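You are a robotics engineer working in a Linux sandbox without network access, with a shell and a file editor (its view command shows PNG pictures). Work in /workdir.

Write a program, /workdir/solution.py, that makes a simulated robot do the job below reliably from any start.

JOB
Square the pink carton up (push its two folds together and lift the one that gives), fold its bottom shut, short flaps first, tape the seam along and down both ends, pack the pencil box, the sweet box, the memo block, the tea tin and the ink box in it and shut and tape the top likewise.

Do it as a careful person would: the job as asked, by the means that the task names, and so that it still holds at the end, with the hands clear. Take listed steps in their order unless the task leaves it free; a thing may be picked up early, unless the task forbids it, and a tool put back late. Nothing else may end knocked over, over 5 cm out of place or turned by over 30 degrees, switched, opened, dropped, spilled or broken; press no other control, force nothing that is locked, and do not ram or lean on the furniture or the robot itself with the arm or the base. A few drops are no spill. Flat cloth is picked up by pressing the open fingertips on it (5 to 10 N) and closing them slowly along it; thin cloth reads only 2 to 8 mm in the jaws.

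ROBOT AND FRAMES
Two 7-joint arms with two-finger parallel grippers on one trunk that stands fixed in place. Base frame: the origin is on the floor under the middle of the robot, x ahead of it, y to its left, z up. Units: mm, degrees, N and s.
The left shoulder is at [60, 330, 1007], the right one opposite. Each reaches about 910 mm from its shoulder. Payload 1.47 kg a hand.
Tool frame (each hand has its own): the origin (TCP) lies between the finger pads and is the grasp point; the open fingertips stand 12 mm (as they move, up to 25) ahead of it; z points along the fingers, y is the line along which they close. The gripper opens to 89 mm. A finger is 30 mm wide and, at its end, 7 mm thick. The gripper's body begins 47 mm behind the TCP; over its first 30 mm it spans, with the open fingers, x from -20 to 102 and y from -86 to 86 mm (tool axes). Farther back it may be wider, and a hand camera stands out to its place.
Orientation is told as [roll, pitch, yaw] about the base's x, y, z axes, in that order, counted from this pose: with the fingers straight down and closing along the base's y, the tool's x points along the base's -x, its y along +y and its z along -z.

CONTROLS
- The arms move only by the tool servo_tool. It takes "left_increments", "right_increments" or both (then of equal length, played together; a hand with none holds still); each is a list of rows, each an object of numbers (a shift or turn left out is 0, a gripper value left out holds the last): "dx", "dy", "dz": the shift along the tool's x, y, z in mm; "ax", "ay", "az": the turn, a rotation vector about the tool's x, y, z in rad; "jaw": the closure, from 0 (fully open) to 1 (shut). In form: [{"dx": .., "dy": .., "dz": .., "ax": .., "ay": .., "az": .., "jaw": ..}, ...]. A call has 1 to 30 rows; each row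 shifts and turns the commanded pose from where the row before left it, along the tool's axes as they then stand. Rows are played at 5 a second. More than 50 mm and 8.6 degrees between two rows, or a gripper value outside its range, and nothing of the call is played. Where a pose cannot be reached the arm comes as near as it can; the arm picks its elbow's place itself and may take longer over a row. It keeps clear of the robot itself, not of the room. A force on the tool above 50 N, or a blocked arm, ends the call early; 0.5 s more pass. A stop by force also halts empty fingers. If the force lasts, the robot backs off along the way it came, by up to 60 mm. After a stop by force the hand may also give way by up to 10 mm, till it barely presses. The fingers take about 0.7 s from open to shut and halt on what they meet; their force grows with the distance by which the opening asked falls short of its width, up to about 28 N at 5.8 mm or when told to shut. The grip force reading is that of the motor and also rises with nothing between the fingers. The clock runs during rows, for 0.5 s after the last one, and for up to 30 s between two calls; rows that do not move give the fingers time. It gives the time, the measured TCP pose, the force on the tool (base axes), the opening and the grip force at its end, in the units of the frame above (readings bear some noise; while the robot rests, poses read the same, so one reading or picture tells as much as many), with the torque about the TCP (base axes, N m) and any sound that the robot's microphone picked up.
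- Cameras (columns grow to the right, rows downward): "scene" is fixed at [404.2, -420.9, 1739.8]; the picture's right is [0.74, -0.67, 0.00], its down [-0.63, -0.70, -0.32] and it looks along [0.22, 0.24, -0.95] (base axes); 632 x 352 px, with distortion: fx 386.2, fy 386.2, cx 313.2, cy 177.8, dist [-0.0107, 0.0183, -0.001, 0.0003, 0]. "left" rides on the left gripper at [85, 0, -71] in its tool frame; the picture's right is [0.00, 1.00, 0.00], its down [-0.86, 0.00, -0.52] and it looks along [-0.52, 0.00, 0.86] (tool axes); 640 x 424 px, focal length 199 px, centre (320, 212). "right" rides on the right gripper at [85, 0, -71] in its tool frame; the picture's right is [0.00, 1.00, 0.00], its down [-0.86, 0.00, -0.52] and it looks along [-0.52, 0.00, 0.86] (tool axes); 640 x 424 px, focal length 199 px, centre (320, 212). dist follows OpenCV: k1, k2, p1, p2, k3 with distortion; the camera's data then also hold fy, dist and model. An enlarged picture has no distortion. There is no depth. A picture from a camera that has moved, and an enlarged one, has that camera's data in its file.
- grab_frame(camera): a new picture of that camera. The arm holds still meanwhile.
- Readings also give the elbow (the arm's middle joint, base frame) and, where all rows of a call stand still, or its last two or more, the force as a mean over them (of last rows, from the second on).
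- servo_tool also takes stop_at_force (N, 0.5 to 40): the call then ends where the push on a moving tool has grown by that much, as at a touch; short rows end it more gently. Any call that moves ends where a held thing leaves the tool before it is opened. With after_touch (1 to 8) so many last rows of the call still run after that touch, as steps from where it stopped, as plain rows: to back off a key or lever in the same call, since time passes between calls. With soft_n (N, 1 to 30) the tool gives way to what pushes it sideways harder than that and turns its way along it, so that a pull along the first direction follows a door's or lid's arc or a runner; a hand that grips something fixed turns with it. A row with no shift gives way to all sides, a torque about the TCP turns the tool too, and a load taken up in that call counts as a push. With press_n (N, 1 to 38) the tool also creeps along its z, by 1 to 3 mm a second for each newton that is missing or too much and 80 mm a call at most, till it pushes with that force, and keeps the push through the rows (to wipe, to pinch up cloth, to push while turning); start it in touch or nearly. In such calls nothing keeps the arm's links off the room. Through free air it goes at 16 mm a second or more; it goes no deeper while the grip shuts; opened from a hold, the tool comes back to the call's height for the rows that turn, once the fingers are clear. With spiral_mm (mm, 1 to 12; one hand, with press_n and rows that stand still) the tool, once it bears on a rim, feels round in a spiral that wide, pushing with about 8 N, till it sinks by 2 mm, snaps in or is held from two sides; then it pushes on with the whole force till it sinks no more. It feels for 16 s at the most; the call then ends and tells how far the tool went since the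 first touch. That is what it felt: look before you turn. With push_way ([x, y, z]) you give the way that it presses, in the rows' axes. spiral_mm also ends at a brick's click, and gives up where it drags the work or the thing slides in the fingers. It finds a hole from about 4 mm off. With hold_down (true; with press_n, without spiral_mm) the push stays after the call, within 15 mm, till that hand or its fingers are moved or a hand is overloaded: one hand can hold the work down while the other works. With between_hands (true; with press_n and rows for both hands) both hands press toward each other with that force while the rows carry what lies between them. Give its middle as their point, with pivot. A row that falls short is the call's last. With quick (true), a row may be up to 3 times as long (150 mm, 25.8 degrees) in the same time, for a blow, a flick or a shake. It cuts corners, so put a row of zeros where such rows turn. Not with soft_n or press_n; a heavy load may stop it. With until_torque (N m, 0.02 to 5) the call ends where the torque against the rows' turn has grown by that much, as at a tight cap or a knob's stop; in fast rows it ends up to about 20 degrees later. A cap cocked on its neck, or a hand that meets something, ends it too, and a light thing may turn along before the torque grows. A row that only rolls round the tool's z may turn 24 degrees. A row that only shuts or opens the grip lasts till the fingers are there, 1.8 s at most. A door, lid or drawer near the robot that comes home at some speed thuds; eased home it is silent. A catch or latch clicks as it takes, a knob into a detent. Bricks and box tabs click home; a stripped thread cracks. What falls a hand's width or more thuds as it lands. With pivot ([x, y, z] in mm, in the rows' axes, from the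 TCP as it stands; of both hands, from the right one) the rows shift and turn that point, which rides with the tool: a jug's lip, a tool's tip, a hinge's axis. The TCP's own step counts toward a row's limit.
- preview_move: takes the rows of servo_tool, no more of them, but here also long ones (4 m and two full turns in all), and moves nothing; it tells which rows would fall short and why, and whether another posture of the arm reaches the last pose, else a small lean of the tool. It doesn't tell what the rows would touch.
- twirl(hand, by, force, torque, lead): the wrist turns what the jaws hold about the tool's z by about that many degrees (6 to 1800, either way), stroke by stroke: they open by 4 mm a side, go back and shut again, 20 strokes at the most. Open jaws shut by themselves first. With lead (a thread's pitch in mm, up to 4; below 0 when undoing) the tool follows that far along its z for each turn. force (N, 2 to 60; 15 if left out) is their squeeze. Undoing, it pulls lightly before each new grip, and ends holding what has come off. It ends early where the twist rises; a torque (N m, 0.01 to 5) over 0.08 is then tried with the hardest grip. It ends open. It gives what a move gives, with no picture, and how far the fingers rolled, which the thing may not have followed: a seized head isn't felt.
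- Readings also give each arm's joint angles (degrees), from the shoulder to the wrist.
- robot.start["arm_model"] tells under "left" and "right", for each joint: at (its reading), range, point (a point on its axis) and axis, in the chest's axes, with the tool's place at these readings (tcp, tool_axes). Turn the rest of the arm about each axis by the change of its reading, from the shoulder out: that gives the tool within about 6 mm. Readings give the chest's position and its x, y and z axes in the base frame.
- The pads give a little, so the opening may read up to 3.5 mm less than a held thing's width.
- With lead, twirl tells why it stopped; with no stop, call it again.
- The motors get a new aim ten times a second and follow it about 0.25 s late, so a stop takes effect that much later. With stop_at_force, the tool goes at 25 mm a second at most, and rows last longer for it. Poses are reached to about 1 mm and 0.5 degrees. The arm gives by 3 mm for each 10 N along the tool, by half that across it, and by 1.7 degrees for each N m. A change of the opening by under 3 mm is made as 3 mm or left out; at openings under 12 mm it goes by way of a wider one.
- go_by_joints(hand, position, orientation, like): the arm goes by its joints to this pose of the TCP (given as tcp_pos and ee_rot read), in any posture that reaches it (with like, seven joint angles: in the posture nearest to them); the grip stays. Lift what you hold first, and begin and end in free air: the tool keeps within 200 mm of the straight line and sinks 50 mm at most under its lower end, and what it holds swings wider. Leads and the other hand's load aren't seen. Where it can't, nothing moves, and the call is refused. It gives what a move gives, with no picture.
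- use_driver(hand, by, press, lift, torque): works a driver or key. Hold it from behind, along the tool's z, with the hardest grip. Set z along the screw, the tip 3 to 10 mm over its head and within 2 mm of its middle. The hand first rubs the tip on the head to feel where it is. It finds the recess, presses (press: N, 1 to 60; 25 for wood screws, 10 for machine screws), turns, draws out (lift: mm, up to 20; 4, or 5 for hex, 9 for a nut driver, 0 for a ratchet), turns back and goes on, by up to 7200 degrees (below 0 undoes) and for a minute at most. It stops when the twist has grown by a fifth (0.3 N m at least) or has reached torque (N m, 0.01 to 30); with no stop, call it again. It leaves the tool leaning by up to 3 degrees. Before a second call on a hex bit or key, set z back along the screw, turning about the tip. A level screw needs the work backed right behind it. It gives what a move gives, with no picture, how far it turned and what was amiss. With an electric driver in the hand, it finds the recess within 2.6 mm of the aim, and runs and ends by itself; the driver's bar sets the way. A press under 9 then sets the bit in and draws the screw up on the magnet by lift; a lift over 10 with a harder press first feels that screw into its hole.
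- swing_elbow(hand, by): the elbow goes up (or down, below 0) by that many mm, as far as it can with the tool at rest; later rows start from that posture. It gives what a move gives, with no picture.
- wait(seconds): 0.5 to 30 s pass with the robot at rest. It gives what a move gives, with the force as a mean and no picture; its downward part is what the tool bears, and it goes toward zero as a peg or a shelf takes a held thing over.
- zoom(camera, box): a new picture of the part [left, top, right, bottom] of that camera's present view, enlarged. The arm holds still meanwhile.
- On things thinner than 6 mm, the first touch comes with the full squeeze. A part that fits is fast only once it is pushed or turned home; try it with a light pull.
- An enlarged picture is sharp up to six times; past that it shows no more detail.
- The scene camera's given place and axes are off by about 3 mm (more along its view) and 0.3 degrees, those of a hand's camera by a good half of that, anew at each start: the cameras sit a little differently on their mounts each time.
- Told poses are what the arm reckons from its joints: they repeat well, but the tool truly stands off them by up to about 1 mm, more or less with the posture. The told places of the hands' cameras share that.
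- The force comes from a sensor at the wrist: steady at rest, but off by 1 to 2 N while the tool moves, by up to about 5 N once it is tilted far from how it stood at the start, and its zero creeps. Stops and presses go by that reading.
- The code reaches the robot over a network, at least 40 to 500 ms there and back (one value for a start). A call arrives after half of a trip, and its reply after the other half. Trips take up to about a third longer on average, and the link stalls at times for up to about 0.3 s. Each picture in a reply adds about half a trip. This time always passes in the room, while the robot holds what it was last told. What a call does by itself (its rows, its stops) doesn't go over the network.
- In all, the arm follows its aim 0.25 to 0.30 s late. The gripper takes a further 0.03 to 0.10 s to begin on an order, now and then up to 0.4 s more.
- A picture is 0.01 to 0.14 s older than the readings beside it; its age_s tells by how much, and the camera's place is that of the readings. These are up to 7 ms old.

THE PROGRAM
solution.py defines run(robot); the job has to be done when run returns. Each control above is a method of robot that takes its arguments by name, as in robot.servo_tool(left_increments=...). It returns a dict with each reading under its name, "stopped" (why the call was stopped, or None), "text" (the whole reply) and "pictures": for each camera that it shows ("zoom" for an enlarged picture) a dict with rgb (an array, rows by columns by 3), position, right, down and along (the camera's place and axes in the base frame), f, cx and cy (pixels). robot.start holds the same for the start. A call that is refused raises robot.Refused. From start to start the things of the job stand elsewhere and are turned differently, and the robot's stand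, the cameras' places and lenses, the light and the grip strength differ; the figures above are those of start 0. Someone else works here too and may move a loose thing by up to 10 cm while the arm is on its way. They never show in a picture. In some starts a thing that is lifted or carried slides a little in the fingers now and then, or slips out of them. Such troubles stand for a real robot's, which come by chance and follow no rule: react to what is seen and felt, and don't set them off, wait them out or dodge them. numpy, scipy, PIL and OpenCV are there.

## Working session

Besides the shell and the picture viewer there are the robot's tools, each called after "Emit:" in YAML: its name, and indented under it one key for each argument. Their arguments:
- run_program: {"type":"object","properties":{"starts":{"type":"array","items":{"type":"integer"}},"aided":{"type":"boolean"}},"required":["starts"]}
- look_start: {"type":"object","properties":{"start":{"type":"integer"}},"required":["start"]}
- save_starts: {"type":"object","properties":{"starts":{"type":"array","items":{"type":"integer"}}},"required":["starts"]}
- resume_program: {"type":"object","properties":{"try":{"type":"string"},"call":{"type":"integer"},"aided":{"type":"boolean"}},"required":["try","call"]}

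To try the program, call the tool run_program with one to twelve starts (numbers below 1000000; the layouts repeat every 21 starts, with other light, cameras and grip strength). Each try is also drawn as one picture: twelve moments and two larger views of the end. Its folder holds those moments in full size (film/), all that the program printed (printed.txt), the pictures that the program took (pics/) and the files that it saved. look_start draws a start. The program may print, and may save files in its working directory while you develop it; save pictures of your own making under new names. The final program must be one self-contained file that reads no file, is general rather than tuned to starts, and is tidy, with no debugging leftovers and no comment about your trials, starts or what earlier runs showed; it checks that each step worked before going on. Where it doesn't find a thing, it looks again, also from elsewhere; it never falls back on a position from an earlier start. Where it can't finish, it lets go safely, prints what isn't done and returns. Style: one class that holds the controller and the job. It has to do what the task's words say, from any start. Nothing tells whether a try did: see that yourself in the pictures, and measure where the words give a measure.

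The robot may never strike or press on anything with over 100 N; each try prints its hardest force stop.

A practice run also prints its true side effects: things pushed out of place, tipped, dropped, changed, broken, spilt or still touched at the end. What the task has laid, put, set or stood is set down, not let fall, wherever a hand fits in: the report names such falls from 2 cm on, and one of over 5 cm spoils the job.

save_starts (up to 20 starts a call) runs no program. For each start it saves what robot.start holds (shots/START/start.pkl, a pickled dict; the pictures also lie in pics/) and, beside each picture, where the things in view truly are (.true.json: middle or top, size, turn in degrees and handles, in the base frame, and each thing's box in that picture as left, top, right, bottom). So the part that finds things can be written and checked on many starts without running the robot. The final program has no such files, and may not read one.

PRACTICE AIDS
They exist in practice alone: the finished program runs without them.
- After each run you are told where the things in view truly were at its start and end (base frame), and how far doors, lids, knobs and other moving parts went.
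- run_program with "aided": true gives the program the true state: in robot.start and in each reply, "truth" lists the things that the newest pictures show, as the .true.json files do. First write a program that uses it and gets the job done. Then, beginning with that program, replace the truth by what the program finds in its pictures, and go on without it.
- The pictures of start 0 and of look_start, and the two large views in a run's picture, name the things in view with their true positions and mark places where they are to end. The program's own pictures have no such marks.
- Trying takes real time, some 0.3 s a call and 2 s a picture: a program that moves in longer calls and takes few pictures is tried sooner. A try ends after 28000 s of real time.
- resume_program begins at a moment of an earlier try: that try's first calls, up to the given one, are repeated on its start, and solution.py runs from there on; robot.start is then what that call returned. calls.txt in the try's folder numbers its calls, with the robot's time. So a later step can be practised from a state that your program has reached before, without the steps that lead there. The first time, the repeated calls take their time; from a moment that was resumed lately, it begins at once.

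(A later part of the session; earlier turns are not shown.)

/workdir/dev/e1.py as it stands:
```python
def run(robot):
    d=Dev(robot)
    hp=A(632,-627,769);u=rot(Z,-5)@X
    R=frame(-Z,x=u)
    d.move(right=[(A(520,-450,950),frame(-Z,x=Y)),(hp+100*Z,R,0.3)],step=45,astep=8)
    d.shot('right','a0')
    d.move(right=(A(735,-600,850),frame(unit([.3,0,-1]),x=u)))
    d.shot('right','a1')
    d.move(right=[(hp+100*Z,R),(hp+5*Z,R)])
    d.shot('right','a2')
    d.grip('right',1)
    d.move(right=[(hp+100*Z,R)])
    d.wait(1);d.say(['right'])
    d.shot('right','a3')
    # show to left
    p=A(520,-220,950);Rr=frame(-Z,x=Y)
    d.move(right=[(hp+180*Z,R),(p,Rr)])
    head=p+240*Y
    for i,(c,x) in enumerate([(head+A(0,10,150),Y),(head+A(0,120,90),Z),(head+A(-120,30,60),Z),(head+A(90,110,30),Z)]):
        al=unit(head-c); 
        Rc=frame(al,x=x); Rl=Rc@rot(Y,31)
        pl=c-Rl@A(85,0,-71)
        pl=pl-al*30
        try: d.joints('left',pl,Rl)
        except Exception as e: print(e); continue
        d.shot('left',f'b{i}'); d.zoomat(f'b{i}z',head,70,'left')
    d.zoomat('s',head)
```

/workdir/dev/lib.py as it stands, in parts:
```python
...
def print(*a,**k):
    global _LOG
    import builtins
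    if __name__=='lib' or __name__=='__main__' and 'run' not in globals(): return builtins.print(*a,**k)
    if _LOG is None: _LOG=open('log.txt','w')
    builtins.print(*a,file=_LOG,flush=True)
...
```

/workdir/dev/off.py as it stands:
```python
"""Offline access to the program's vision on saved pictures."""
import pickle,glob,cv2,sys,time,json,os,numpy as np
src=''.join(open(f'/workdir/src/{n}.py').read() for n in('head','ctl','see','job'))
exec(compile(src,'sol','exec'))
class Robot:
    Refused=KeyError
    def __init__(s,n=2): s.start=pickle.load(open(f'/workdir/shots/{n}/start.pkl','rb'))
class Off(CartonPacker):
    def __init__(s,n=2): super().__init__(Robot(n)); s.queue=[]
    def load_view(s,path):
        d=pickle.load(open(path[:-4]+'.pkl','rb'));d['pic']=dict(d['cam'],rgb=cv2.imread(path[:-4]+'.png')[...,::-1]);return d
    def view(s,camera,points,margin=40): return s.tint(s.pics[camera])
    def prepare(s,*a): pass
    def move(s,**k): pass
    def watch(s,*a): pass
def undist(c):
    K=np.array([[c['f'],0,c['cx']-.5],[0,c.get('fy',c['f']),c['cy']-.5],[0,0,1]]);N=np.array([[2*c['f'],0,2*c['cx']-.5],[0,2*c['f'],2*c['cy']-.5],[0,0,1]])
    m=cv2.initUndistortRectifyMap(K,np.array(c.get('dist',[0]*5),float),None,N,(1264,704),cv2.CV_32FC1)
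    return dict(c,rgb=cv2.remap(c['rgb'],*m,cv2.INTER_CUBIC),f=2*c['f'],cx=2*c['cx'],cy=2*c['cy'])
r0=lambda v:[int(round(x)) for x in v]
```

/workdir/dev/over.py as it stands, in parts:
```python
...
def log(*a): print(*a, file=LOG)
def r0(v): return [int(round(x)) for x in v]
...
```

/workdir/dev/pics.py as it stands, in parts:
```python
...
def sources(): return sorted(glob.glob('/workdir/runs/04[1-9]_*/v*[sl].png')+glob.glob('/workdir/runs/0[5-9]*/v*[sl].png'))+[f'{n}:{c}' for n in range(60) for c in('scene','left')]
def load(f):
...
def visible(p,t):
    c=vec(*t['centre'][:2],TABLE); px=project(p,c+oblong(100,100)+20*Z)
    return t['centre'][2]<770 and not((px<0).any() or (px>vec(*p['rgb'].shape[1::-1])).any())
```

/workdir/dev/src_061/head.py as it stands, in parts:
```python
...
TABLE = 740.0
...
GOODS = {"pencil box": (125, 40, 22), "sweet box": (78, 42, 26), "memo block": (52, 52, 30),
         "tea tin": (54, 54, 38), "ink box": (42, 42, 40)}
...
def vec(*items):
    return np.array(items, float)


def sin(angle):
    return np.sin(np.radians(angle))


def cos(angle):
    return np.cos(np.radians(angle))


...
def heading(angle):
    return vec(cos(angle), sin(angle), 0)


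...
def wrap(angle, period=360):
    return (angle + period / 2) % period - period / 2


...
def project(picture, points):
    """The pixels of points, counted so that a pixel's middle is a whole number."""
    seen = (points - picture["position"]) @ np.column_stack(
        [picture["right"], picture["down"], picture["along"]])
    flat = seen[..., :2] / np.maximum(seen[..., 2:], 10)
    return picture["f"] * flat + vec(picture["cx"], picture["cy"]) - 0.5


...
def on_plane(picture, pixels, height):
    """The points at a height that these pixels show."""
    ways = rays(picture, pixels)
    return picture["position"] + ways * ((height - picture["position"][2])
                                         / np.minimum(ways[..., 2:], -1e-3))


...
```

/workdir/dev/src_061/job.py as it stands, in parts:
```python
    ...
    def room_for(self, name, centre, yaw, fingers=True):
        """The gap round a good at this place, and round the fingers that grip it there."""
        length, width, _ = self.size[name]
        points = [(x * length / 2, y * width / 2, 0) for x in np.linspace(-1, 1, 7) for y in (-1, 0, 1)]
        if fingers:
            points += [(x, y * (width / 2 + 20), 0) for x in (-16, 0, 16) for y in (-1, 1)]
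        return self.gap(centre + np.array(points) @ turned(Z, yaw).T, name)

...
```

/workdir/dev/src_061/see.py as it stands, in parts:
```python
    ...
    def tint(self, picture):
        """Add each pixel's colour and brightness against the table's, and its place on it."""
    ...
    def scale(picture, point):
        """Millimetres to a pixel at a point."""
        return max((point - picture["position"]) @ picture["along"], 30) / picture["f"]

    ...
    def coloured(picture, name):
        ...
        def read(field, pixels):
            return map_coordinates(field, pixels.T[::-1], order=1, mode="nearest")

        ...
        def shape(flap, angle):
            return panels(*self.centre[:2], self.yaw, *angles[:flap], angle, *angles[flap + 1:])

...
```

View /workdir/m.png

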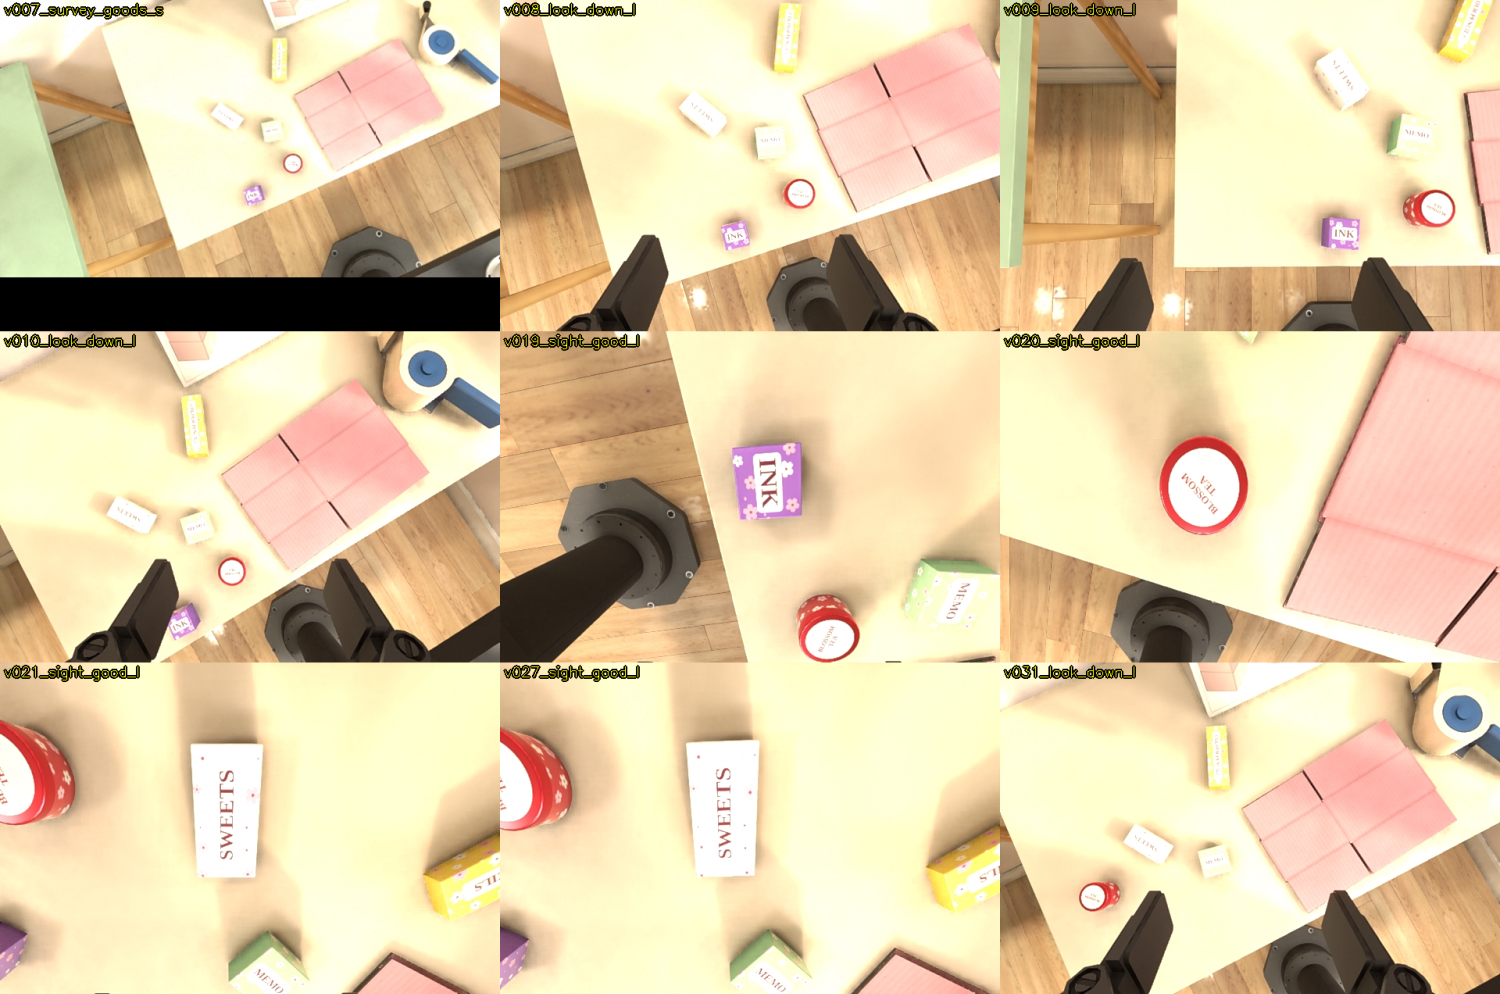

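```bash
cd /workdir; cat dev/mk.py; cat dev/t2.py; time python3 dev/vg.py 2>&1 | cut -c1-6000
```

```text
# mk.py COLOURNAME RUN/vNNN ... : picture with the colour mask's outline
exec(open('/workdir/dev/off.py').read())
ims=[]
name=next(n for n in [*COLOURS,'carton','sweet box'] if n.startswith(sys.argv[1]))
for path in sys.argv[2:]:
    f=glob.glob(f'/workdir/runs/{path}*.png')[0]
    d=Off(); v=d.load_view(f); d.table_edge=v['edge']; p=d.tint(v['pic'])
    im=p['rgb'][...,::-1].copy(); m=d.coloured(p,name)
    cv2.drawContours(im,d.blobs(m,3,5),-1,(0,255,0),1)
    H=int(os.environ.get('H',330)); ims.append(cv2.resize(im,(int(im.shape[1]*H/im.shape[0]),H),interpolation=cv2.INTER_AREA))
cv2.imwrite('/workdir/m.png',np.hstack(ims))
# t2.py NAME src... : crop round a good with mask (red), outlines (blue), fit (green)
exec(open('/workdir/dev/pics.py').read())
name=next(n for n in GOODS if n.startswith(sys.argv[1])); ims=[]
for path in sys.argv[2:]:
    d,kind,pic,T,_=load(path if ':' in path else glob.glob(f'/workdir/runs/{path}*.png')[0]); p=d.tint(pic)
    im=p['rgb'][...,::-1].copy(); m=d.coloured(p,name)>0; im[m]=im[m]*.6+np.array([0,0,100])
    for o in d.good_outlines(p,name): cv2.polylines(im,[o.astype(np.int32)],True,(255,0,0),1)
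    if d.find_good(p,name):
        c,y=d.goods[name]
        for q in project(p,placed(d.good_panels(name,d.size[name]),c[0],c[1],y))[:4 if name!='tea tin' else 24]: cv2.polylines(im,[np.int32(q)],True,(0,255,0),1)
    c=np.array(T[name]['centre']); u,v=project(p,c); h=int(95/d.scale(p,c))
    ims.append(cv2.resize(cv2.getRectSubPix(im,(2*h,2*h),(float(u),float(v))),(230,230),interpolation=cv2.INTER_AREA))
cv2.imwrite('/workdir/m.png',np.hstack(ims))
look_d ink 91 miss 1 bad 0 1.3; look_d mem 96 miss 25 bad 12 1.5; look_d pen 72 miss 22 bad 0 2.8; look_d swe 95 miss 19 bad 8 2.1; look_d tea 100 miss 1 bad 0 1.3; shot_s ink 60 miss 0 bad 0 5.3; shot_s mem 60 miss 0 bad 1 5.5; shot_s pen 60 miss 0 bad 4 6.3; shot_s swe 60 miss 0 bad 0 5.7; shot_s tea 60 miss 13 bad 0 5.0; sight_ ink 124 miss 0 bad 0 1.3; sight_ mem 147 miss 8 bad 3 1.2; sight_ pen 148 miss 10 bad 2 1.3; sight_ swe 165 miss 25 bad 0 1.4; sight_ tea 165 miss 0 bad 0 1.2; survey ink 307 miss 1 bad 0 2.3; survey mem 272 miss 10 bad 0 2.4; survey pen 236 miss 15 bad 2 2.5; survey swe 254 miss 28 bad 16 2.3; survey tea 310 miss 29 bad 0 2.6; 
042_start8/v007:pen:7/12side 042_start9/v013:swe:miss 042_start9/v017:swe:miss 043_start12/v013:swe:miss 043_start12/v093:swe:miss 044_start7/v008:pen:4/1 044_start7/v018:mem:4/0 059_start49/v068:pen:4/0 059_start54/v007:pen:4/11side 059_start55/v092:swe:220/36 059_start56/v011:swe:3/1side 059_start58/v012:swe:6/0side 059_start59/v013:swe:6/0side 059_start59/v014:swe:12/14 059_start59/v017:mem:4/0 059_start68/v010:mem:miss 059_start68/v014:mem:miss 059_start68/v018:mem:9/1 059_start68/v022:mem:miss 059_start68/v028:swe:miss 059_start68/v096:swe:miss 059_start68/v101:swe:4/1side 059_start68/v102:swe:miss 059_start68/v107:swe:4/1side 059_start68/v108:swe:miss 059_start68/v113:swe:4/1side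 059_start68/v114:swe:miss 059_start68/v118:swe:4/1side 059_start68/v119:swe:miss 059_start68/v123:swe:4/0side 059_start68/v124:swe:miss 059_start68/v128:swe:4/1side 059_start68/v129:swe:miss 065_start103/v071:pen:miss 065_start103/v077:pen:miss 065_start106/v007:swe:1/1side 065_start106/v011:swe:2/0side 065_start106/v012:swe:miss 065_start106/v015:swe:1/0side 065_start106/v016:swe:miss 065_start106/v019:swe:2/0side 065_start106/v020:swe:miss 065_start106/v023:swe:miss 065_start106/v024:swe:3/1side 065_start106/v025:swe:miss 065_start106/v028:swe:miss 065_start106/v032:swe:miss 065_start106/v102:swe:miss 065_start106/v107:swe:2/0side 065_start106/v108:swe:miss 065_start106/v113:swe:2/0side 065_start106/v114:swe:miss 065_start106/v120:swe:miss 065_start117/v008:pen:miss 065_start117/v008:swe:miss 065_start117/v008:mem:187/29 065_start117/v009:swe:miss 065_start117/v009:mem:170/37 065_start117/v010:pen:miss 065_start117/v010:mem:30/22 065_start117/v014:swe:miss 065_start117/v014:mem:miss 065_start117/v015:swe:miss 065_start117/v015:mem:202/43 065_start117/v015:tea:miss 065_start117/v016:pen:miss 065_start117/v016:swe:223/29 065_start117/v016:mem:miss 065_start117/v017:swe:297/11 065_start117/v017:mem:miss 065_start117/v018:pen:miss 065_start117/v018:mem:miss 065_start117/v021:swe:miss 065_start117/v025:pen:miss 065_start117/v025:mem:miss 065_start117/v026:swe:miss 065_start117/v026:mem:199/41 065_start117/v027:swe:miss 065_start117/v031:pen:miss 065_start117/v031:mem:284/23side 065_start117/v032:mem:miss 065_start117/v033:mem:miss 065_start117/v034:swe:miss 065_start117/v034:mem:240/9 065_start117/v035:pen:miss 065_start117/v035:swe:miss 065_start117/v035:mem:miss 065_start117/v036:swe:miss 065_start117/v036:mem:miss 065_start117/v037:mem:miss 065_start117/v040:mem:305/26side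 065_start117/v041:mem:miss 065_start117/v042:mem:miss 065_start117/v043:pen:miss 065_start117/v043:mem:miss 065_start117/v044:swe:miss 065_start117/v044:mem:miss 065_start117/v045:mem:miss 065_start117/v048:mem:81/25 065_start117/v049:swe:miss 065_start117/v049:mem:miss 065_start117/v050:swe:260/33side 065_start117/v050:mem:miss 065_start117/v051:pen:miss 065_start117/v051:swe:225/30 065_start117/v051:mem:miss 065_start117/v052:swe:miss 065_start117/v052:mem:miss 065_start117/v053:pen:miss 065_start117/v053:mem:miss 065_start117/v056:pen:miss 065_start117/v056:mem:94/39side 065_start117/v057:mem:miss 065_start117/v059:pen:miss 065_start117/v059:mem:miss 065_start117/v060:pen:miss 065_start117/v060:mem:miss 065_start117/v060:ink:miss 065_start117/v061:mem:281/25 065_start117/v062:pen:miss 065_start117/v062:mem:miss 065_start117/v063:swe:miss 065_start117/v063:mem:miss 065_start117/v064:pen:miss 065_start117/v064:mem:14/25 065_start117/v065:mem:miss 065_start119/v008:pen:miss 065_start119/v008:swe:253/27 065_start119/v009:swe:miss 065_start119/v010:swe:miss 065_start119/v013:pen:miss 065_start119/v013:swe:343/37 065_start119/v015:swe:miss 065_start119/v020:swe:miss 065_start119/v025:swe:miss 065_start119/v030:swe:miss 065_start119/v033:pen:miss 065_start119/v034:pen:miss 065_start68/v010:mem:miss 065_start68/v014:mem:miss 065_start68/v082:swe:miss 065_start68/v088:mem:miss 065_start91/v010:mem:miss 065_start91/v012:pen:miss 065_start91/v016:pen:miss 065_start91/v017:pen:miss 065_start91/v021:pen:miss 065_start91/v025:pen:miss 065_start91/v026:pen:miss 065_start91/v081:pen:miss 065_start91/v087:pen:miss 065_start91/v093:pen:miss 065_start91/v099:pen:miss 065_start94/v013:pen:miss 2:scene:tea:miss 9:scene:mem:9/1side 9:scene:tea:miss 10:scene:tea:miss 12:scene:pen:1/10side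 15:scene:tea:miss 18:scene:tea:miss 20:scene:tea:miss 22:scene:tea:miss 23:scene:pen:7/10side 26:scene:pen:14/20 27:scene:tea:miss 33:scene:tea:miss 37:scene:tea:miss 38:scene:tea:miss 41:scene:tea:miss 54:scene:pen:3/11side 55:scene:tea:miss
real	2m21.671s
user	4m22.838s
sys	0m13.899s
```

```bash
cd /workdir; cat > dev/t3.py <<'EOF'
# t3.py NAME:src ... : crop round a good (raw) with mask contour
exec(open('/workdir/dev/pics.py').read())
ims=[]
for arg in sys.argv[1:]:
    n,path=arg.split('@'); name=next(x for x in GOODS if x.startswith(n))
    d,kind,pic,T,_=load(path if ':' in path else glob.glob(f'/workdir/runs/{path}*.png')[0]); p=d.tint(pic)
    im=p['rgb'][...,::-1].copy()
    if os.environ.get('M','1')=='1':
        cv2.drawContours(im,cv2.findContours(d.coloured(p,name),cv2.RETR_LIST,cv2.CHAIN_APPROX_NONE)[0],-1,(255,0,0),1)
    c=np.array(T[name]['centre']); u,v=project(p,c); h=int(100/d.scale(p,c))
    im=cv2.resize(cv2.getRectSubPix(im,(2*h,2*h),(float(u),float(v))),(250,250),interpolation=cv2.INTER_AREA)
    cv2.putText(im,arg.replace('_start','_'),(3,12),0,.4,(0,0,0),1); ims.append(im)
while len(ims)%6: ims.append(np.zeros_like(ims[0]))
cv2.imwrite('/workdir/m.png',np.vstack([np.hstack(ims[i:i+6]) for i in range(0,len(ims),6)]))
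EOF
python3 dev/t3.py swe@065_start117/v021 swe@065_start106/v012 swe@065_start106/v011 swe@065_start119/v015 swe@065_start119/v009 swe@059_start68/v096 mem@065_start117/v065 mem@065_start117/v032 mem@065_start117/v015 mem@065_start68/v010 mem@065_start68/v088 mem@065_start91/v010 pen@065_start91/v012 pen@065_start91/v081 pen@065_start103/v071 pen@065_start117/v010 pen@065_start119/v033 pen@065_start94/v013 swe@042_start9/v013 swe@043_start12/v013 swe@059_start55/v092 swe@059_start59/v014 swe@065_start117/v016 swe@065_start119/v008
```

```text
(no output)
```

View /workdir/m.png

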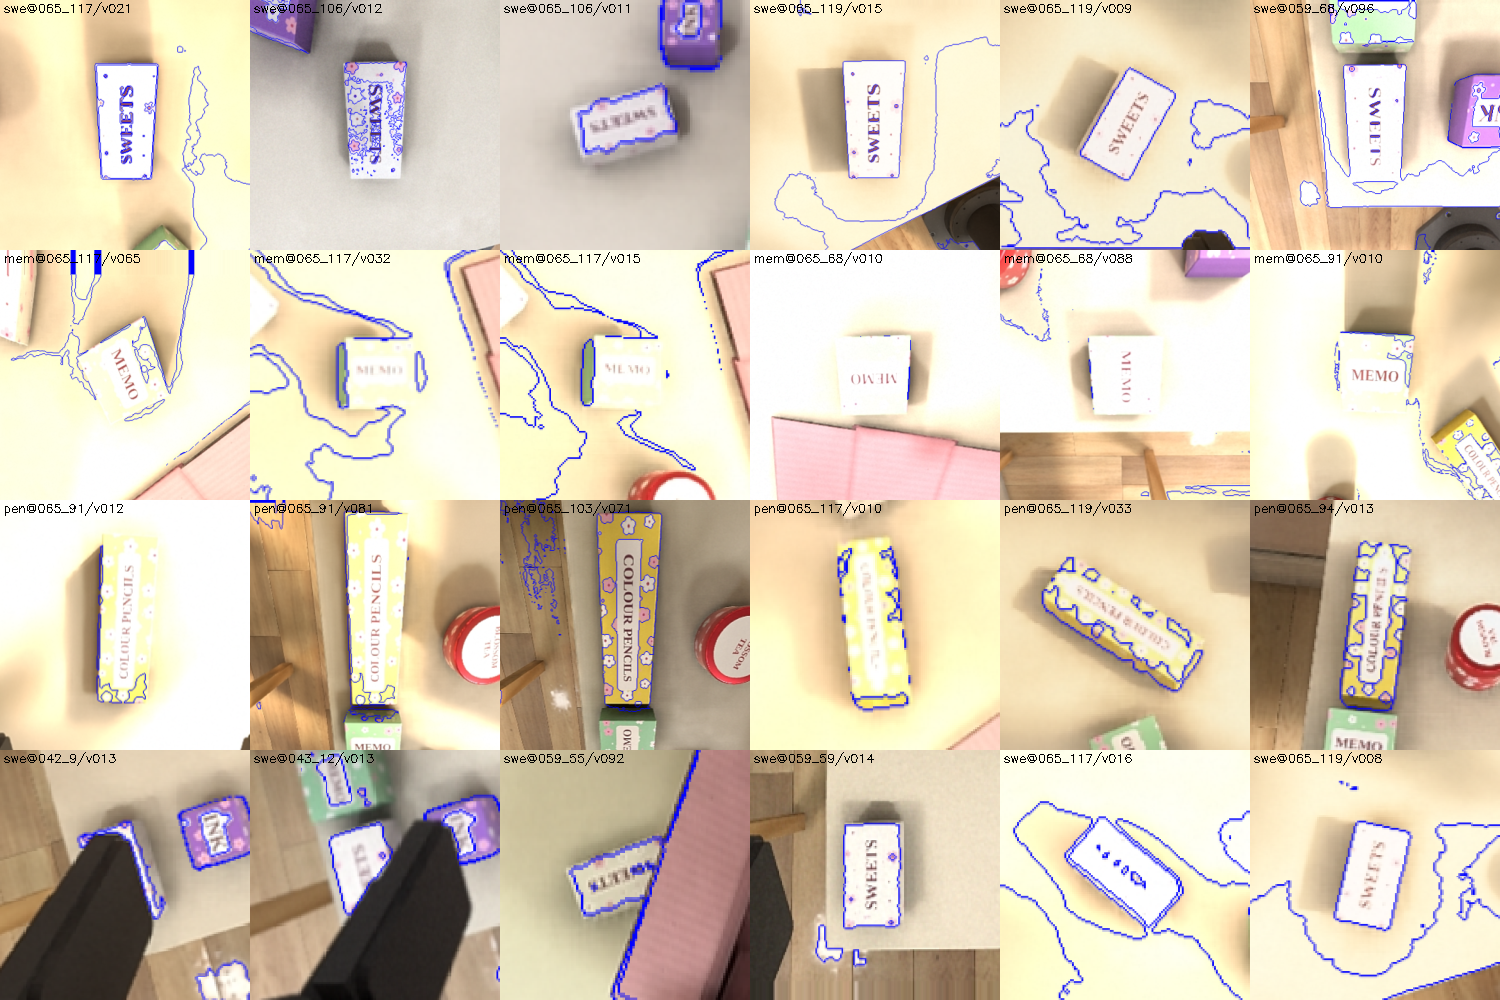

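```bash
cd /workdir
cat > dev/e0.py <<'EOF'
exec(open('/workdir/dev/pics.py').read())
from collections import Counter
C=Counter(); tl=[]; keep=[]
for f in sources():
    r=load(f)
    if not r or r[1]=='shot_l': continue
    d,kind,pic,T,names=r; C[kind,pic['rgb'].shape[:2] if kind=='shot_s' else 0]+=1; keep.append(f)
    for n in names:
        if n in T and T[n].get('tilt',0)>10: tl.append((f.replace('/workdir/runs/',''),n[:3],T[n]['tilt'],r0(T[n]['centre'])))
print(C); print(len(tl),tl[:20]); pickle.dump(keep,open('/workdir/dev/keep.pkl','wb'))
print({n:{k:v for k,v in T[n].items() if k in('size','centre','top')} for n in GOODS if n in T})
EOF
python3 dev/e0.py | cut -c1-2500
```

```text
Counter({('sight_', 0): 749, ('survey', 0): 320, ('look_d', 0): 104, ('shot_s', (704, 1264)): 60})
7 [('045_start0/v018_survey_goods_s.png', 'mem', 90, [771, 205, 766]), ('045_start0/v019_survey_goods_s.png', 'mem', 90, [782, 86, 766]), ('045_start0/v020_survey_goods_s.png', 'mem', 90, [782, 86, 766]), ('045_start0/v022_survey_goods_s.png', 'mem', 90, [763, 104, 766]), ('045_start0/v023_survey_goods_s.png', 'mem', 90, [729, 128, 766]), ('045_start0/v024_sight_good_l.png', 'mem', 90, [729, 128, 766]), ('045_start0/v103_sight_good_l.png', 'mem', 90, [628, 306, 766])]
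{'pencil box': {'centre': array([747., 117., 751.]), 'size': [125.0, 40.0, 22.0]}, 'sweet box': {'centre': array([617.,  95., 753.]), 'size': [78.0, 42.0, 26.0]}, 'memo block': {'centre': array([735.,  35., 755.]), 'size': [52.0, 52.0, 30.0]}, 'tea tin': {'centre': array([539.,  -7., 759.]), 'size': [54.0, 54.0, 38.0]}, 'ink box': {'centre': array([650., 185., 760.]), 'size': [42.0, 42.0, 40.0]}}
```

```bash
cd /workdir; cat > dev/e1.py <<'EOF'
exec(open('/workdir/dev/pics.py').read())
from multiprocessing import Pool
cv2.setNumThreads(1)
R0=float(os.environ.get('R0',0.03))
def kernel(angle,cell):
    r=np.arange(-int(9/cell),int(9/cell)+1)*cell
    u,v=r[:,None]*cos(angle)+r*sin(angle), r*cos(angle)-r[:,None]*sin(angle)
    s=max(1.0,0.75*cell)
    sharp,soft=(u*np.exp(-(u/w)**2/2-(v/4.5)**2/2) for w in (s,2.5*s))
    k=sharp/(sharp*u).sum()-soft/(soft*u).sum()
    return np.float32(k/k[u>0].sum())
def search(d,p,name,size,low,high,cell):
    xs,ys=np.arange(low[0],high[0],cell),np.arange(low[1],high[1],cell)
    grid=np.stack(np.broadcast_arrays(xs[:,None],ys,TABLE+size[2]),axis=-1)
    px=project(p,grid).astype(np.float32)
    blur=max(0.3,0.45*cell/d.scale(p,grid[len(xs)//2,len(ys)//2]))
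    img=cv2.GaussianBlur(np.log(p['rgb'].astype(np.float32)+25),(0,0),blur)
    plan=cv2.remap(img,px[...,0],px[...,1],cv2.INTER_LINEAR,borderMode=cv2.BORDER_REPLICATE)
    step=3 if cell<1.5 else 5
    E={}
    for a in range(0,180,step):
        e=cv2.filter2D(plan,-1,kernel(a,cell)); e=np.sqrt(cv2.transform(e*e,np.ones((1,3),np.float32))); E[a]=e/(e+R0)
    m=int(70/cell); H,W=plan.shape[:2]
    best=np.zeros((H-2*m,W-2*m),np.float32); yawmap=best*0; weak=best*0
    def at(f,q): i,j=np.round(q[:2]/cell).astype(int)+m; return f[i:i+H-2*m,j:j+W-2*m]
    rnd=name=='tea tin'
    for yaw in [0] if rnd else range(0,90 if size[0]==size[1] else 180,step):
        sides=[]
        for k in range(4):
            a=yaw+90*k; half,span=size[k%2]/2,size[1-k%2]/2-5
            if rnd: sides.append(np.mean([at(E[(a+t)%180],half*heading(a+t)) for t in range(0,90,15)],axis=0))
            else: sides.append(np.mean([at(E[a%180],half*heading(a)+t*heading(a+90)) for t in np.linspace(-span,span,int(span/4)+1)],axis=0))
        s=np.mean(sides,axis=0); w=np.min(sides,axis=0); s=0.7*s+0.3*w
        up=s>best; best[up]=s[up]; yawmap[up]=yaw; weak[up]=w[up]
    return best,yawmap,grid[m:H-m,m:W-m]
def one(f):
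    d,kind,pic,T,names=load(f); out=[]; p=None
    for name in names:
        t=T.get(name)
        if not t or t.get('tilt',0)>10 or not (visible(pic,t) or kind=='sight_' and t['centre'][2]<770): continue
        p=p or d.tint(pic); c=np.array(t['centre'][:2])
        if kind=='sight_': low,high,cell=c-140,c+140,1.0
        else: low,high,cell=(400,-270),(1020,d.table_edge+70),2.0
        S,Yw,G=search(d,p,name,GOODS[name],low,high,cell)
        dist=np.linalg.norm(G[...,:2]-c,axis=-1); lim=6 if kind=='sight_' else 16
        i=np.unravel_index(np.argmax(S*(dist<lim)),S.shape); j=np.unravel_index(np.argmax(S*(dist>25)),S.shape)
        out.append((kind,name[:3],f.replace('/workdir/runs/','').split('_'+kind)[0],float(S[i]),dist[i],abs(wrap(Yw[i]-t['yaw'],90))*(name!='tea tin'),float(S[j]),r0(G[j][:2])))
    return out
if __name__=='__main__':
    keep=pickle.load(open('/workdir/dev/keep.pkl','rb'))
    hard=[f for f in keep if any(k in f for k in('065_start117','065_start106','065_start119','065_start91','start68','065_start103'))][::4]+keep[::25]
    t0=time.time()
    with Pool(2) as pool: R=[x for r in pool.map(one,hard,2) for x in r]
    print(time.time()-t0,len(hard))
    for k in sorted({r[:2] for r in R}):
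        S=[r for r in R if r[:2]==k]; a=np.array([r[3:7] for r in S])
        print(*k,len(S),'true min/10%/med',np.round(np.percentile(a[:,0],[0,10,50]),2),'err',np.round(np.percentile(a[:,1],[50,100]),1),'yaw',np.round(np.percentile(a[:,2],[50,100]),1),'false med/max',np.round(np.percentile(a[:,3],[50,100]),2),'beaten',(a[:,3]>a[:,0]).sum())
EOF
python3 dev/e1.py
```

```text
43.49528670310974 101
look_d ink 20 true min/10%/med [0.83 0.84 0.86] err [ 3.2 15. ] yaw [5. 8.] false med/max [0.93 0.95] beaten 20
look_d mem 22 true min/10%/med [0.57 0.65 0.74] err [ 1.7 14.1] yaw [ 3. 12.] false med/max [0.89 0.9 ] beaten 19
look_d pen 18 true min/10%/med [0.76 0.77 0.8 ] err [ 2.1 12.2] yaw [1. 6.] false med/max [0.75 0.83] beaten 4
look_d swe 21 true min/10%/med [0.64 0.68 0.77] err [2.2 9.4] yaw [2. 7.] false med/max [0.8 0.9] beaten 10
look_d tea 21 true min/10%/med [0.91 0.92 0.93] err [3.6 8.5] yaw [0. 0.] false med/max [0.76 0.85] beaten 0
shot_s ink 3 true min/10%/med [0.7  0.72 0.81] err [ 8. 11.] yaw [5. 8.] false med/max [0.9  0.95] beaten 3
shot_s mem 3 true min/10%/med [0.75 0.75 0.76] err [ 5.8 13. ] yaw [ 3. 10.] false med/max [0.82 0.91] beaten 3
shot_s pen 3 true min/10%/med [0.76 0.77 0.82] err [ 7.3 13. ] yaw [1. 3.] false med/max [0.67 0.72] beaten 0
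shot_s swe 3 true min/10%/med [0.79 0.79 0.81] err [ 6. 12.] yaw [1. 3.] false med/max [0.76 0.81] beaten 0
shot_s tea 3 true min/10%/med [0.93 0.94 0.95] err [ 5. 14.] yaw [0. 0.] false med/max [0.71 0.77] beaten 0
sight_ ink 5 true min/10%/med [0.89 0.9  0.92] err [1.4 3.6] yaw [0. 1.] false med/max [0.49 0.64] beaten 0
sight_ mem 12 true min/10%/med [0.78 0.82 0.88] err [1.4 2.2] yaw [0. 2.] false med/max [0.62 0.71] beaten 0
sight_ pen 15 true min/10%/med [0.75 0.8  0.9 ] err [2.  3.2] yaw [0. 2.] false med/max [0.59 0.89] beaten 0
sight_ swe 15 true min/10%/med [0.77 0.84 0.91] err [1. 3.] yaw [0. 2.] false med/max [0.72 0.83] beaten 0
sight_ tea 7 true min/10%/med [0.91 0.91 0.92] err [2.2 3.6] yaw [0. 0.] false med/max [0.54 0.75] beaten 0
survey ink 22 true min/10%/med [0.83 0.84 0.86] err [ 5.5 15.1] yaw [0. 9.] false med/max [0.94 0.96] beaten 22
survey mem 21 true min/10%/med [0.68 0.82 0.87] err [ 2.2 15.8] yaw [ 1. 12.] false med/max [0.88 0.91] beaten 15
survey pen 19 true min/10%/med [0.77 0.82 0.86] err [3.2 6.7] yaw [1. 3.] false med/max [0.73 0.89] beaten 1
survey swe 21 true min/10%/med [0.68 0.69 0.87] err [3.2 8.9] yaw [0. 4.] false med/max [0.84 0.93] beaten 10
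survey tea 22 true min/10%/med [0.91 0.92 0.93] err [ 4.2 11.4] yaw [0. 0.] false med/max [0.8  0.87] beaten 0
```

```bash
cd /workdir; cat > dev/e2.py <<'EOF'
exec(open('/workdir/dev/pics.py').read())
from multiprocessing import Pool
cv2.setNumThreads(1)
P=dict(R0=0.02,RL=0.5,WO=0.3,WF=0.6,WW=0.3,LS=8); P.update(eval(os.environ.get('P','{}')))
def kernel(angle,cell):
    r=np.arange(-int(9/cell),int(9/cell)+1)*cell
    u,v=r[:,None]*cos(angle)+r*sin(angle), r*cos(angle)-r[:,None]*sin(angle)
    s=max(1.0,0.75*cell)
    sharp,soft=(u*np.exp(-(u/w)**2/2-(v/4.5)**2/2) for w in (s,2.5*s))
    k=sharp/(sharp*u).sum()-soft/(soft*u).sum()
    return np.float32(k/k[u>0].sum())
def search(d,p,name,size,low,high,cell):
    xs,ys=np.arange(low[0],high[0],cell),np.arange(low[1],high[1],cell)
    grid=np.stack(np.broadcast_arrays(xs[:,None],ys,TABLE+size[2]),axis=-1)
    px=project(p,grid).astype(np.float32)
    blur=max(0.3,0.45*cell/d.scale(p,grid[len(xs)//2,len(ys)//2]))
    def plan(f,b=blur): return cv2.remap(cv2.GaussianBlur(np.float32(f),(0,0),b),px[...,0],px[...,1],cv2.INTER_LINEAR,borderMode=cv2.BORDER_REPLICATE)
    img=plan(np.log(p['rgb'].astype(np.float32)+25))
    own=d.coloured(p,name)>0
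    foreign=((np.abs(p['colour'])>0.25)|(p['light']<-0.7)|(d.coloured(p,'carton')>0))&~own
    if name=='sweet box': foreign|=(d.coloured(p,'memo block')|d.coloured(p,'pencil box'))>0
    own,foreign=(cv2.GaussianBlur(plan(m),(0,0),4/cell) for m in(own,foreign))
    step=3 if cell<1.5 else 5
    E={}
    for a in range(0,180,step):
        e=cv2.filter2D(img,-1,kernel(a,cell)); E[a]=np.sqrt(cv2.transform(e*e,np.ones((1,3),np.float32)))
    busy=cv2.GaussianBlur(np.mean(list(E.values()),axis=0),(0,0),P['LS']/cell)
    E={a:e/(e+P['R0']+P['RL']*busy) for a,e in E.items()}
    m=int(70/cell); H,W=img.shape[:2]
    best=np.full((H-2*m,W-2*m),-9,np.float32); F=np.zeros((4,)+best.shape,np.float32)
    def at(f,q): i,j=np.round(q[:2]/cell).astype(int)+m; return f[i:i+H-2*m,j:j+W-2*m]
    rnd=name=='tea tin'
    for yaw in [0] if rnd else range(0,90 if size[0]==size[1] else 180,step):
        sides=[]
        for k in range(4):
            a=yaw+90*k; half,span=size[k%2]/2,size[1-k%2]/2-5
            if rnd: sides.append(np.mean([at(E[(a+t)%180],half*heading(a+t)) for t in range(0,90,15)],axis=0))
            else: sides.append(np.mean([at(E[a%180],half*heading(a)+t*heading(a+90)) for t in np.linspace(-span,span,int(span/4)+1)],axis=0))
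        s=(1-P['WW'])*np.mean(sides,axis=0)+P['WW']*np.min(sides,axis=0)
        inner=[23*heading(t) for t in range(0,360,30)] if rnd else [u*heading(yaw)+v*heading(yaw+90) for u in np.linspace(-1,1,int(size[0]/12))*(size[0]/2-6) for v in np.linspace(-1,1,4)*(size[1]/2-6)]
        o,f=(np.mean([at(x,q) for q in inner],axis=0) for x in(own,foreign))
        tot=s+P['WO']*o-P['WF']*f
        up=tot>best; best[up]=tot[up]
        for i,x in enumerate((s*0+yaw,s,o,f)): F[i][up]=x[up]
    return best,F,grid[m:H-m,m:W-m]
def one(f):
    d,kind,pic,T,names=load(f); out=[]; p=None
    for name in names:
        t=T.get(name)
        if not t or t.get('tilt',0)>10 or not (visible(pic,t) or kind=='sight_' and t['centre'][2]<770): continue
        p=p or d.tint(pic); c=np.array(t['centre'][:2])
        if kind=='sight_': low,high,cell=c-140,c+140,1.0
        else: low,high,cell=(410,-270),(1000,d.table_edge+70),2.0
        S,F,G=search(d,p,name,GOODS[name],low,high,cell)
        dist=np.linalg.norm(G[...,:2]-c,axis=-1); lim=8 if kind=='sight_' else 20
        i=np.unravel_index(np.argmax(S-9*(dist>lim)),S.shape); j=np.unravel_index(np.argmax(S-9*(dist<0.6*GOODS[name][0])),S.shape)
        out.append((kind,name[:3],f.replace('/workdir/runs/','').split('_'+kind)[0],float(S[i]),dist[i],abs(wrap(F[0][i]-t['yaw'],90))*(name!='tea tin'),float(S[j]),r0(G[j][:2]),r0(100*F[1:,i[0],i[1]]),r0(100*F[1:,j[0],j[1]])))
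    return out
if __name__=='__main__':
    keep=pickle.load(open('/workdir/dev/keep.pkl','rb'))
    hard=[f for f in keep if any(k in f for k in('065_start117','065_start106','065_start119','065_start91','start68','065_start103'))][::4]+keep[::25]
    t0=time.time()
    with Pool(2) as pool: R=[x for r in pool.map(one,hard,2) for x in r]
    for k in sorted({({'shot_s':'survey'}.get(r[0],r[0]),r[1]) for r in R}):
        S=[r for r in R if ({'shot_s':'survey'}.get(r[0],r[0]),r[1])==k]; a=np.array([r[3:7] for r in S])
        print(*k,len(S),'true',np.round(np.percentile(a[:,0],[0,10,50]),2),'err',np.round(np.percentile(a[:,1],[50,100]),1),'yaw',np.round(np.percentile(a[:,2],[50,100]),1),'false',np.round(np.percentile(a[:,3],[50,90,100]),2),'beaten',(a[:,3]>a[:,0]).sum())
    print(*[f"{r[2]}:{r[1]} {r[8]}<{r[9]}@{r[7]};" for r in R if r[6]>r[3]-0.03][:14])
EOF
python3 dev/e2.py
```

```text
look_d ink 20 true [0.63 0.67 0.76] err [ 5.5 16.3] yaw [5. 8.] false [0.67 0.87 0.92] beaten 7
look_d mem 22 true [0.43 0.5  0.65] err [ 3.2 13.3] yaw [ 3.5 12. ] false [0.61 0.7  0.81] beaten 5
look_d pen 18 true [0.54 0.59 0.71] err [ 4.7 19.7] yaw [1.5 6. ] false [0.53 0.61 0.67] beaten 0
look_d swe 21 true [0.15 0.27 0.47] err [ 4.5 20. ] yaw [ 2. 13.] false [0.9  0.94 0.96] beaten 12
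look_d tea 21 true [0.62 0.65 0.81] err [ 2.  10.2] yaw [0. 0.] false [0.57 0.6  0.68] beaten 0
sight_ ink 5 true [0.87 0.88 0.91] err [1.4 3.6] yaw [0. 1.] false [0.52 0.58 0.62] beaten 0
sight_ mem 12 true [0.78 0.81 0.97] err [1.2 2.2] yaw [0. 2.] false [0.55 0.62 0.63] beaten 0
sight_ pen 15 true [0.72 0.8  0.95] err [2. 3.] yaw [0. 2.] false [0.51 0.55 0.57] beaten 0
sight_ swe 15 true [0.93 0.97 1.11] err [1. 3.] yaw [0. 2.] false [0.58 0.68 0.69] beaten 0
sight_ tea 7 true [0.7  0.8  0.92] err [2.2 3.6] yaw [0. 0.] false [0.36 0.47 0.49] beaten 0
survey ink 25 true [0.69 0.73 0.86] err [ 8.5 19.1] yaw [ 1. 21.] false [0.69 0.93 1.03] beaten 3
survey mem 24 true [0.67 0.89 0.94] err [ 2.  18.4] yaw [ 1.5 10. ] false [0.69 0.86 0.92] beaten 2
survey pen 22 true [0.72 0.78 0.91] err [ 3.2 13. ] yaw [1. 3.] false [0.59 0.67 0.75] beaten 0
survey swe 24 true [0.95 0.98 1.06] err [ 3.2 12. ] yaw [1. 4.] false [0.81 0.9  0.97] beaten 1
survey tea 25 true [0.73 0.8  0.84] err [ 8.2 14. ] yaw [0. 0.] false [0.61 0.67 0.76] beaten 0
065_start103/v008:ink [67, 71, 9]<[69, 87, 6]@[760, -116]; 065_start106/v031:ink [73, 62, 8]<[69, 84, 6]@[708, 176]; 065_start117/v010:swe [54, 26, 59]<[63, 95, 0]@[704, -26]; 065_start117/v010:mem [66, 1, 22]<[65, 22, 18]@[820, 6]; 065_start117/v016:swe [59, 15, 80]<[65, 99, 1]@[540, -36]; 065_start117/v016:mem [63, 2, 35]<[60, 29, 16]@[822, 10]; 065_start117/v016:ink [78, 38, 45]<[61, 0, 0]@[584, 442]; 065_start117/v026:swe [67, 40, 56]<[64, 97, 0]@[706, -20]; 065_start117/v032:swe [68, 35, 60]<[65, 97, 0]@[706, -24]; 065_start117/v036:swe [62, 27, 42]<[62, 91, 5]@[702, -8]; 065_start117/v041:swe [75, 33, 64]<[66, 98, 0]@[706, -20]; 065_start117/v045:swe [62, 34, 55]<[63, 98, 0]@[704, -32]; 065_start117/v050:swe [63, 27, 39]<[68, 96, 2]@[704,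 -12]; 065_start117/v055:swe [67, 98, 0]<[68, 98, 0]@[700, -28];
```

```bash
cd /workdir; cat > dev/e3.py <<'EOF'
exec(open('/workdir/dev/pics.py').read())
from multiprocessing import Pool
cv2.setNumThreads(1)
P=dict(R0=0.02,RL=0.5,WW=0.3,PR=0.02,WP=1); P.update(eval(os.environ.get('P','{}')))
def outline_of_top(self, picture, name):
    length, width, height = GOODS[name]
    rows, columns = picture["light"].shape
    middle = on_plane(picture, vec(columns, rows) / 2, TABLE + height)
    cell = max(1.0, self.scale(picture, middle))
    span = cell * np.arange(-150, 151)
    light = cv2.GaussianBlur(np.log(picture["rgb"].astype(np.float32) + 25), (0, 0), 0.7)
    def blur(field, *sigmas):
        return cv2.GaussianBlur(field, (0, 0), sigmaX=sigmas[1] / cell, sigmaY=sigmas[0] / cell)
    found = []
    for yaw in range(0, 90, 3):
        grid = middle + span[:, None, None] * heading(yaw) + span[:, None] * heading(yaw + 90)
        pixels = project(picture, grid).astype(np.float32)
        plan = cv2.remap(light, pixels, None, cv2.INTER_LINEAR, borderMode=cv2.BORDER_REPLICATE)
        edges = []
        for axis in (0, 1):
            band = blur(plan, *np.roll((cell, 4.5), axis)) - blur(plan, *np.roll((2.5 * cell, 4.5), axis))
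            edges.append(4 * np.linalg.norm(np.gradient(band, axis=axis), axis=2))
        busy = blur(edges[0] + edges[1], 8, 8) / 2
        edges = [edge / (edge + P['R0'] + P['RL'] * busy) for edge in edges]
        x, y = grid[..., 0], grid[..., 1]
        ok = (x > 480) & (x < 950) & (y < self.table_edge) & (y>-300)
        for turn, size in ((0, (length, width)), (90, (width, length))):
            counts = np.round(vec(*size) / cell).astype(int)
            sides = [np.roll(uniform_filter1d(edges[axis], counts[1 - axis], 1 - axis), shift, axis)
                     for axis in (0, 1) for shift in (counts[axis] // 2, counts[axis] // 2 - counts[axis])]
            score = ((1-P['WW']) * np.mean(sides, axis=0) + P['WW'] * np.min(sides, axis=0)) * ok
            score = score * (busy/(busy+P['PR']))**P['WP']
            peaks = np.argwhere((score == cv2.dilate(score, np.ones((15, 15)))) & (score > 0.3))
            found += [(score[i, j], grid[i, j] - height * Z, yaw + turn, busy[i,j]) for i, j in peaks]
    return sorted(found, key=lambda f: -f[0])
from scipy.ndimage import uniform_filter1d
def one(f):
    d,kind,pic,T,names=load(f); out=[]
    if kind not in('sight_','look_d'): return out
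    v=pickle.load(open(f[:-4]+'.pkl','rb')); d.centre,d.yaw,d.packed=v['centre'],v['yaw'],v['packed']
    d.goods={n:(vec(*T[n]['centre'][:2],TABLE),T[n]['yaw']) for n in GOODS if n in T and T[n]['centre'][2]<770}; d.size=dict(GOODS)
    p=d.tint(pic)
    for name in names:
        t=T.get(name)
        if name in('tea tin','ink box') or not t or t.get('tilt',0)>10 or t['centre'][2]>770: continue
        vis=kind=='sight_' or visible(pic,t); c=d.goods[name][0]
        F=outline_of_top(d,p,name); tr=next((x for x in F if np.linalg.norm(x[1]-c)<20),(0,c,t['yaw'],0))
        fa=next((x for x in F if np.linalg.norm(x[1]-c)>0.6*GOODS[name][0] and d.room_for(name,x[1],x[2],False)>-6),(0,c,0,0))
        out.append((kind,name[:3],f.replace('/workdir/runs/','').split('_'+kind)[0].replace('_start','_'),tr[0] if vis else np.nan,np.linalg.norm(tr[1]-c),abs(wrap(tr[2]-t['yaw'],90)),fa[0],r0(fa[1][:2]),tr[3],fa[3]))
    return out
if __name__=='__main__':
    keep=pickle.load(open('/workdir/dev/keep.pkl','rb')); keep=[f for f in keep if ':' not in f]
    hard=[f for f in keep if any(k in f for k in('065_start117','065_start106','065_start119','065_start91','start68','065_start103'))][::2]+keep[::8]
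    t0=time.time()
    with Pool(2) as pool: R=[x for r in pool.map(one,hard,2) for x in r]
    print(time.time()-t0,len(R))
    for k in sorted({r[:2] for r in R}):
        S=[r for r in R if r[:2]==k]; a=np.array([r[3:7]+r[8:] for r in S]); b=a[~np.isnan(a[:,0])]
        print(*k,len(S),'true',np.round(np.percentile(b[:,0],[0,10,50]),2),'err',np.round(np.percentile(b[:,1],[50,90,100]),1),'yaw',np.round(np.percentile(b[:,2],[50,100]),1),'false',np.round(np.percentile(a[:,3],[50,90,100]),2),'beaten',(a[:,3]>a[:,0]).sum(),'busy',np.round(np.percentile(b[:,4],[0,10,50]),3))
    print(*[f"{r[2]}:{r[1]} {r[3]:.2f}<{r[6]:.2f}@{r[7]};" for r in R if r[6]>r[3]-0.03 or r[6]>0.5][:14])
EOF
python3 dev/e3.py
```

```text
69.76013970375061 213
look_d mem 40 true [0.   0.   0.43] err [ 1.4  4.1 15.5] yaw [ 0. 27.] false [0.36 0.44 0.47] beaten 6 busy [0.    0.    0.037]
look_d pen 40 true [0.   0.   0.45] err [ 1.5 17.9 20. ] yaw [ 0. 30.] false [0.36 0.42 0.43] beaten 6 busy [0.    0.    0.074]
look_d swe 40 true [0.   0.32 0.48] err [ 2.2  6.1 16.2] yaw [ 1. 17.] false [0.38 0.46 0.53] beaten 7 busy [0.    0.028 0.047]
sight_ mem 27 true [0.51 0.54 0.69] err [1.5 2.2 2.8] yaw [0. 2.] false [0.35 0.41 0.49] beaten 0 busy [0.046 0.05  0.113]
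sight_ pen 27 true [0.49 0.59 0.71] err [1.9 2.7 3.3] yaw [0. 1.] false [0.34 0.39 0.47] beaten 0 busy [0.057 0.084 0.151]
sight_ swe 39 true [0.54 0.62 0.75] err [1.5 2.6 2.9] yaw [0. 1.] false [0.33 0.39 0.48] beaten 0 busy [0.053 0.091 0.134]
065_106/v031:mem 0.00<0.00@[680, -34]; 065_117/v008:swe 0.34<0.40@[523, 347]; 065_117/v008:mem 0.35<0.36@[564, 379]; 065_117/v010:swe 0.39<0.38@[631, 211]; 065_117/v014:swe 0.38<0.38@[616, 437]; 065_117/v014:mem 0.35<0.33@[488, 13]; 065_117/v016:swe 0.32<0.39@[563, 377]; 065_117/v016:mem 0.30<0.38@[570, 381]; 065_117/v018:swe 0.41<0.39@[639, 220]; 065_117/v026:swe 0.38<0.36@[611, 436]; 065_117/v026:mem 0.37<0.36@[604, 414]; 065_117/v032:pen 0.36<0.37@[548, 378]; 065_117/v034:pen 0.00<0.00@[862, -8]; 065_117/v034:mem 0.00<0.00@[673, 91];
```

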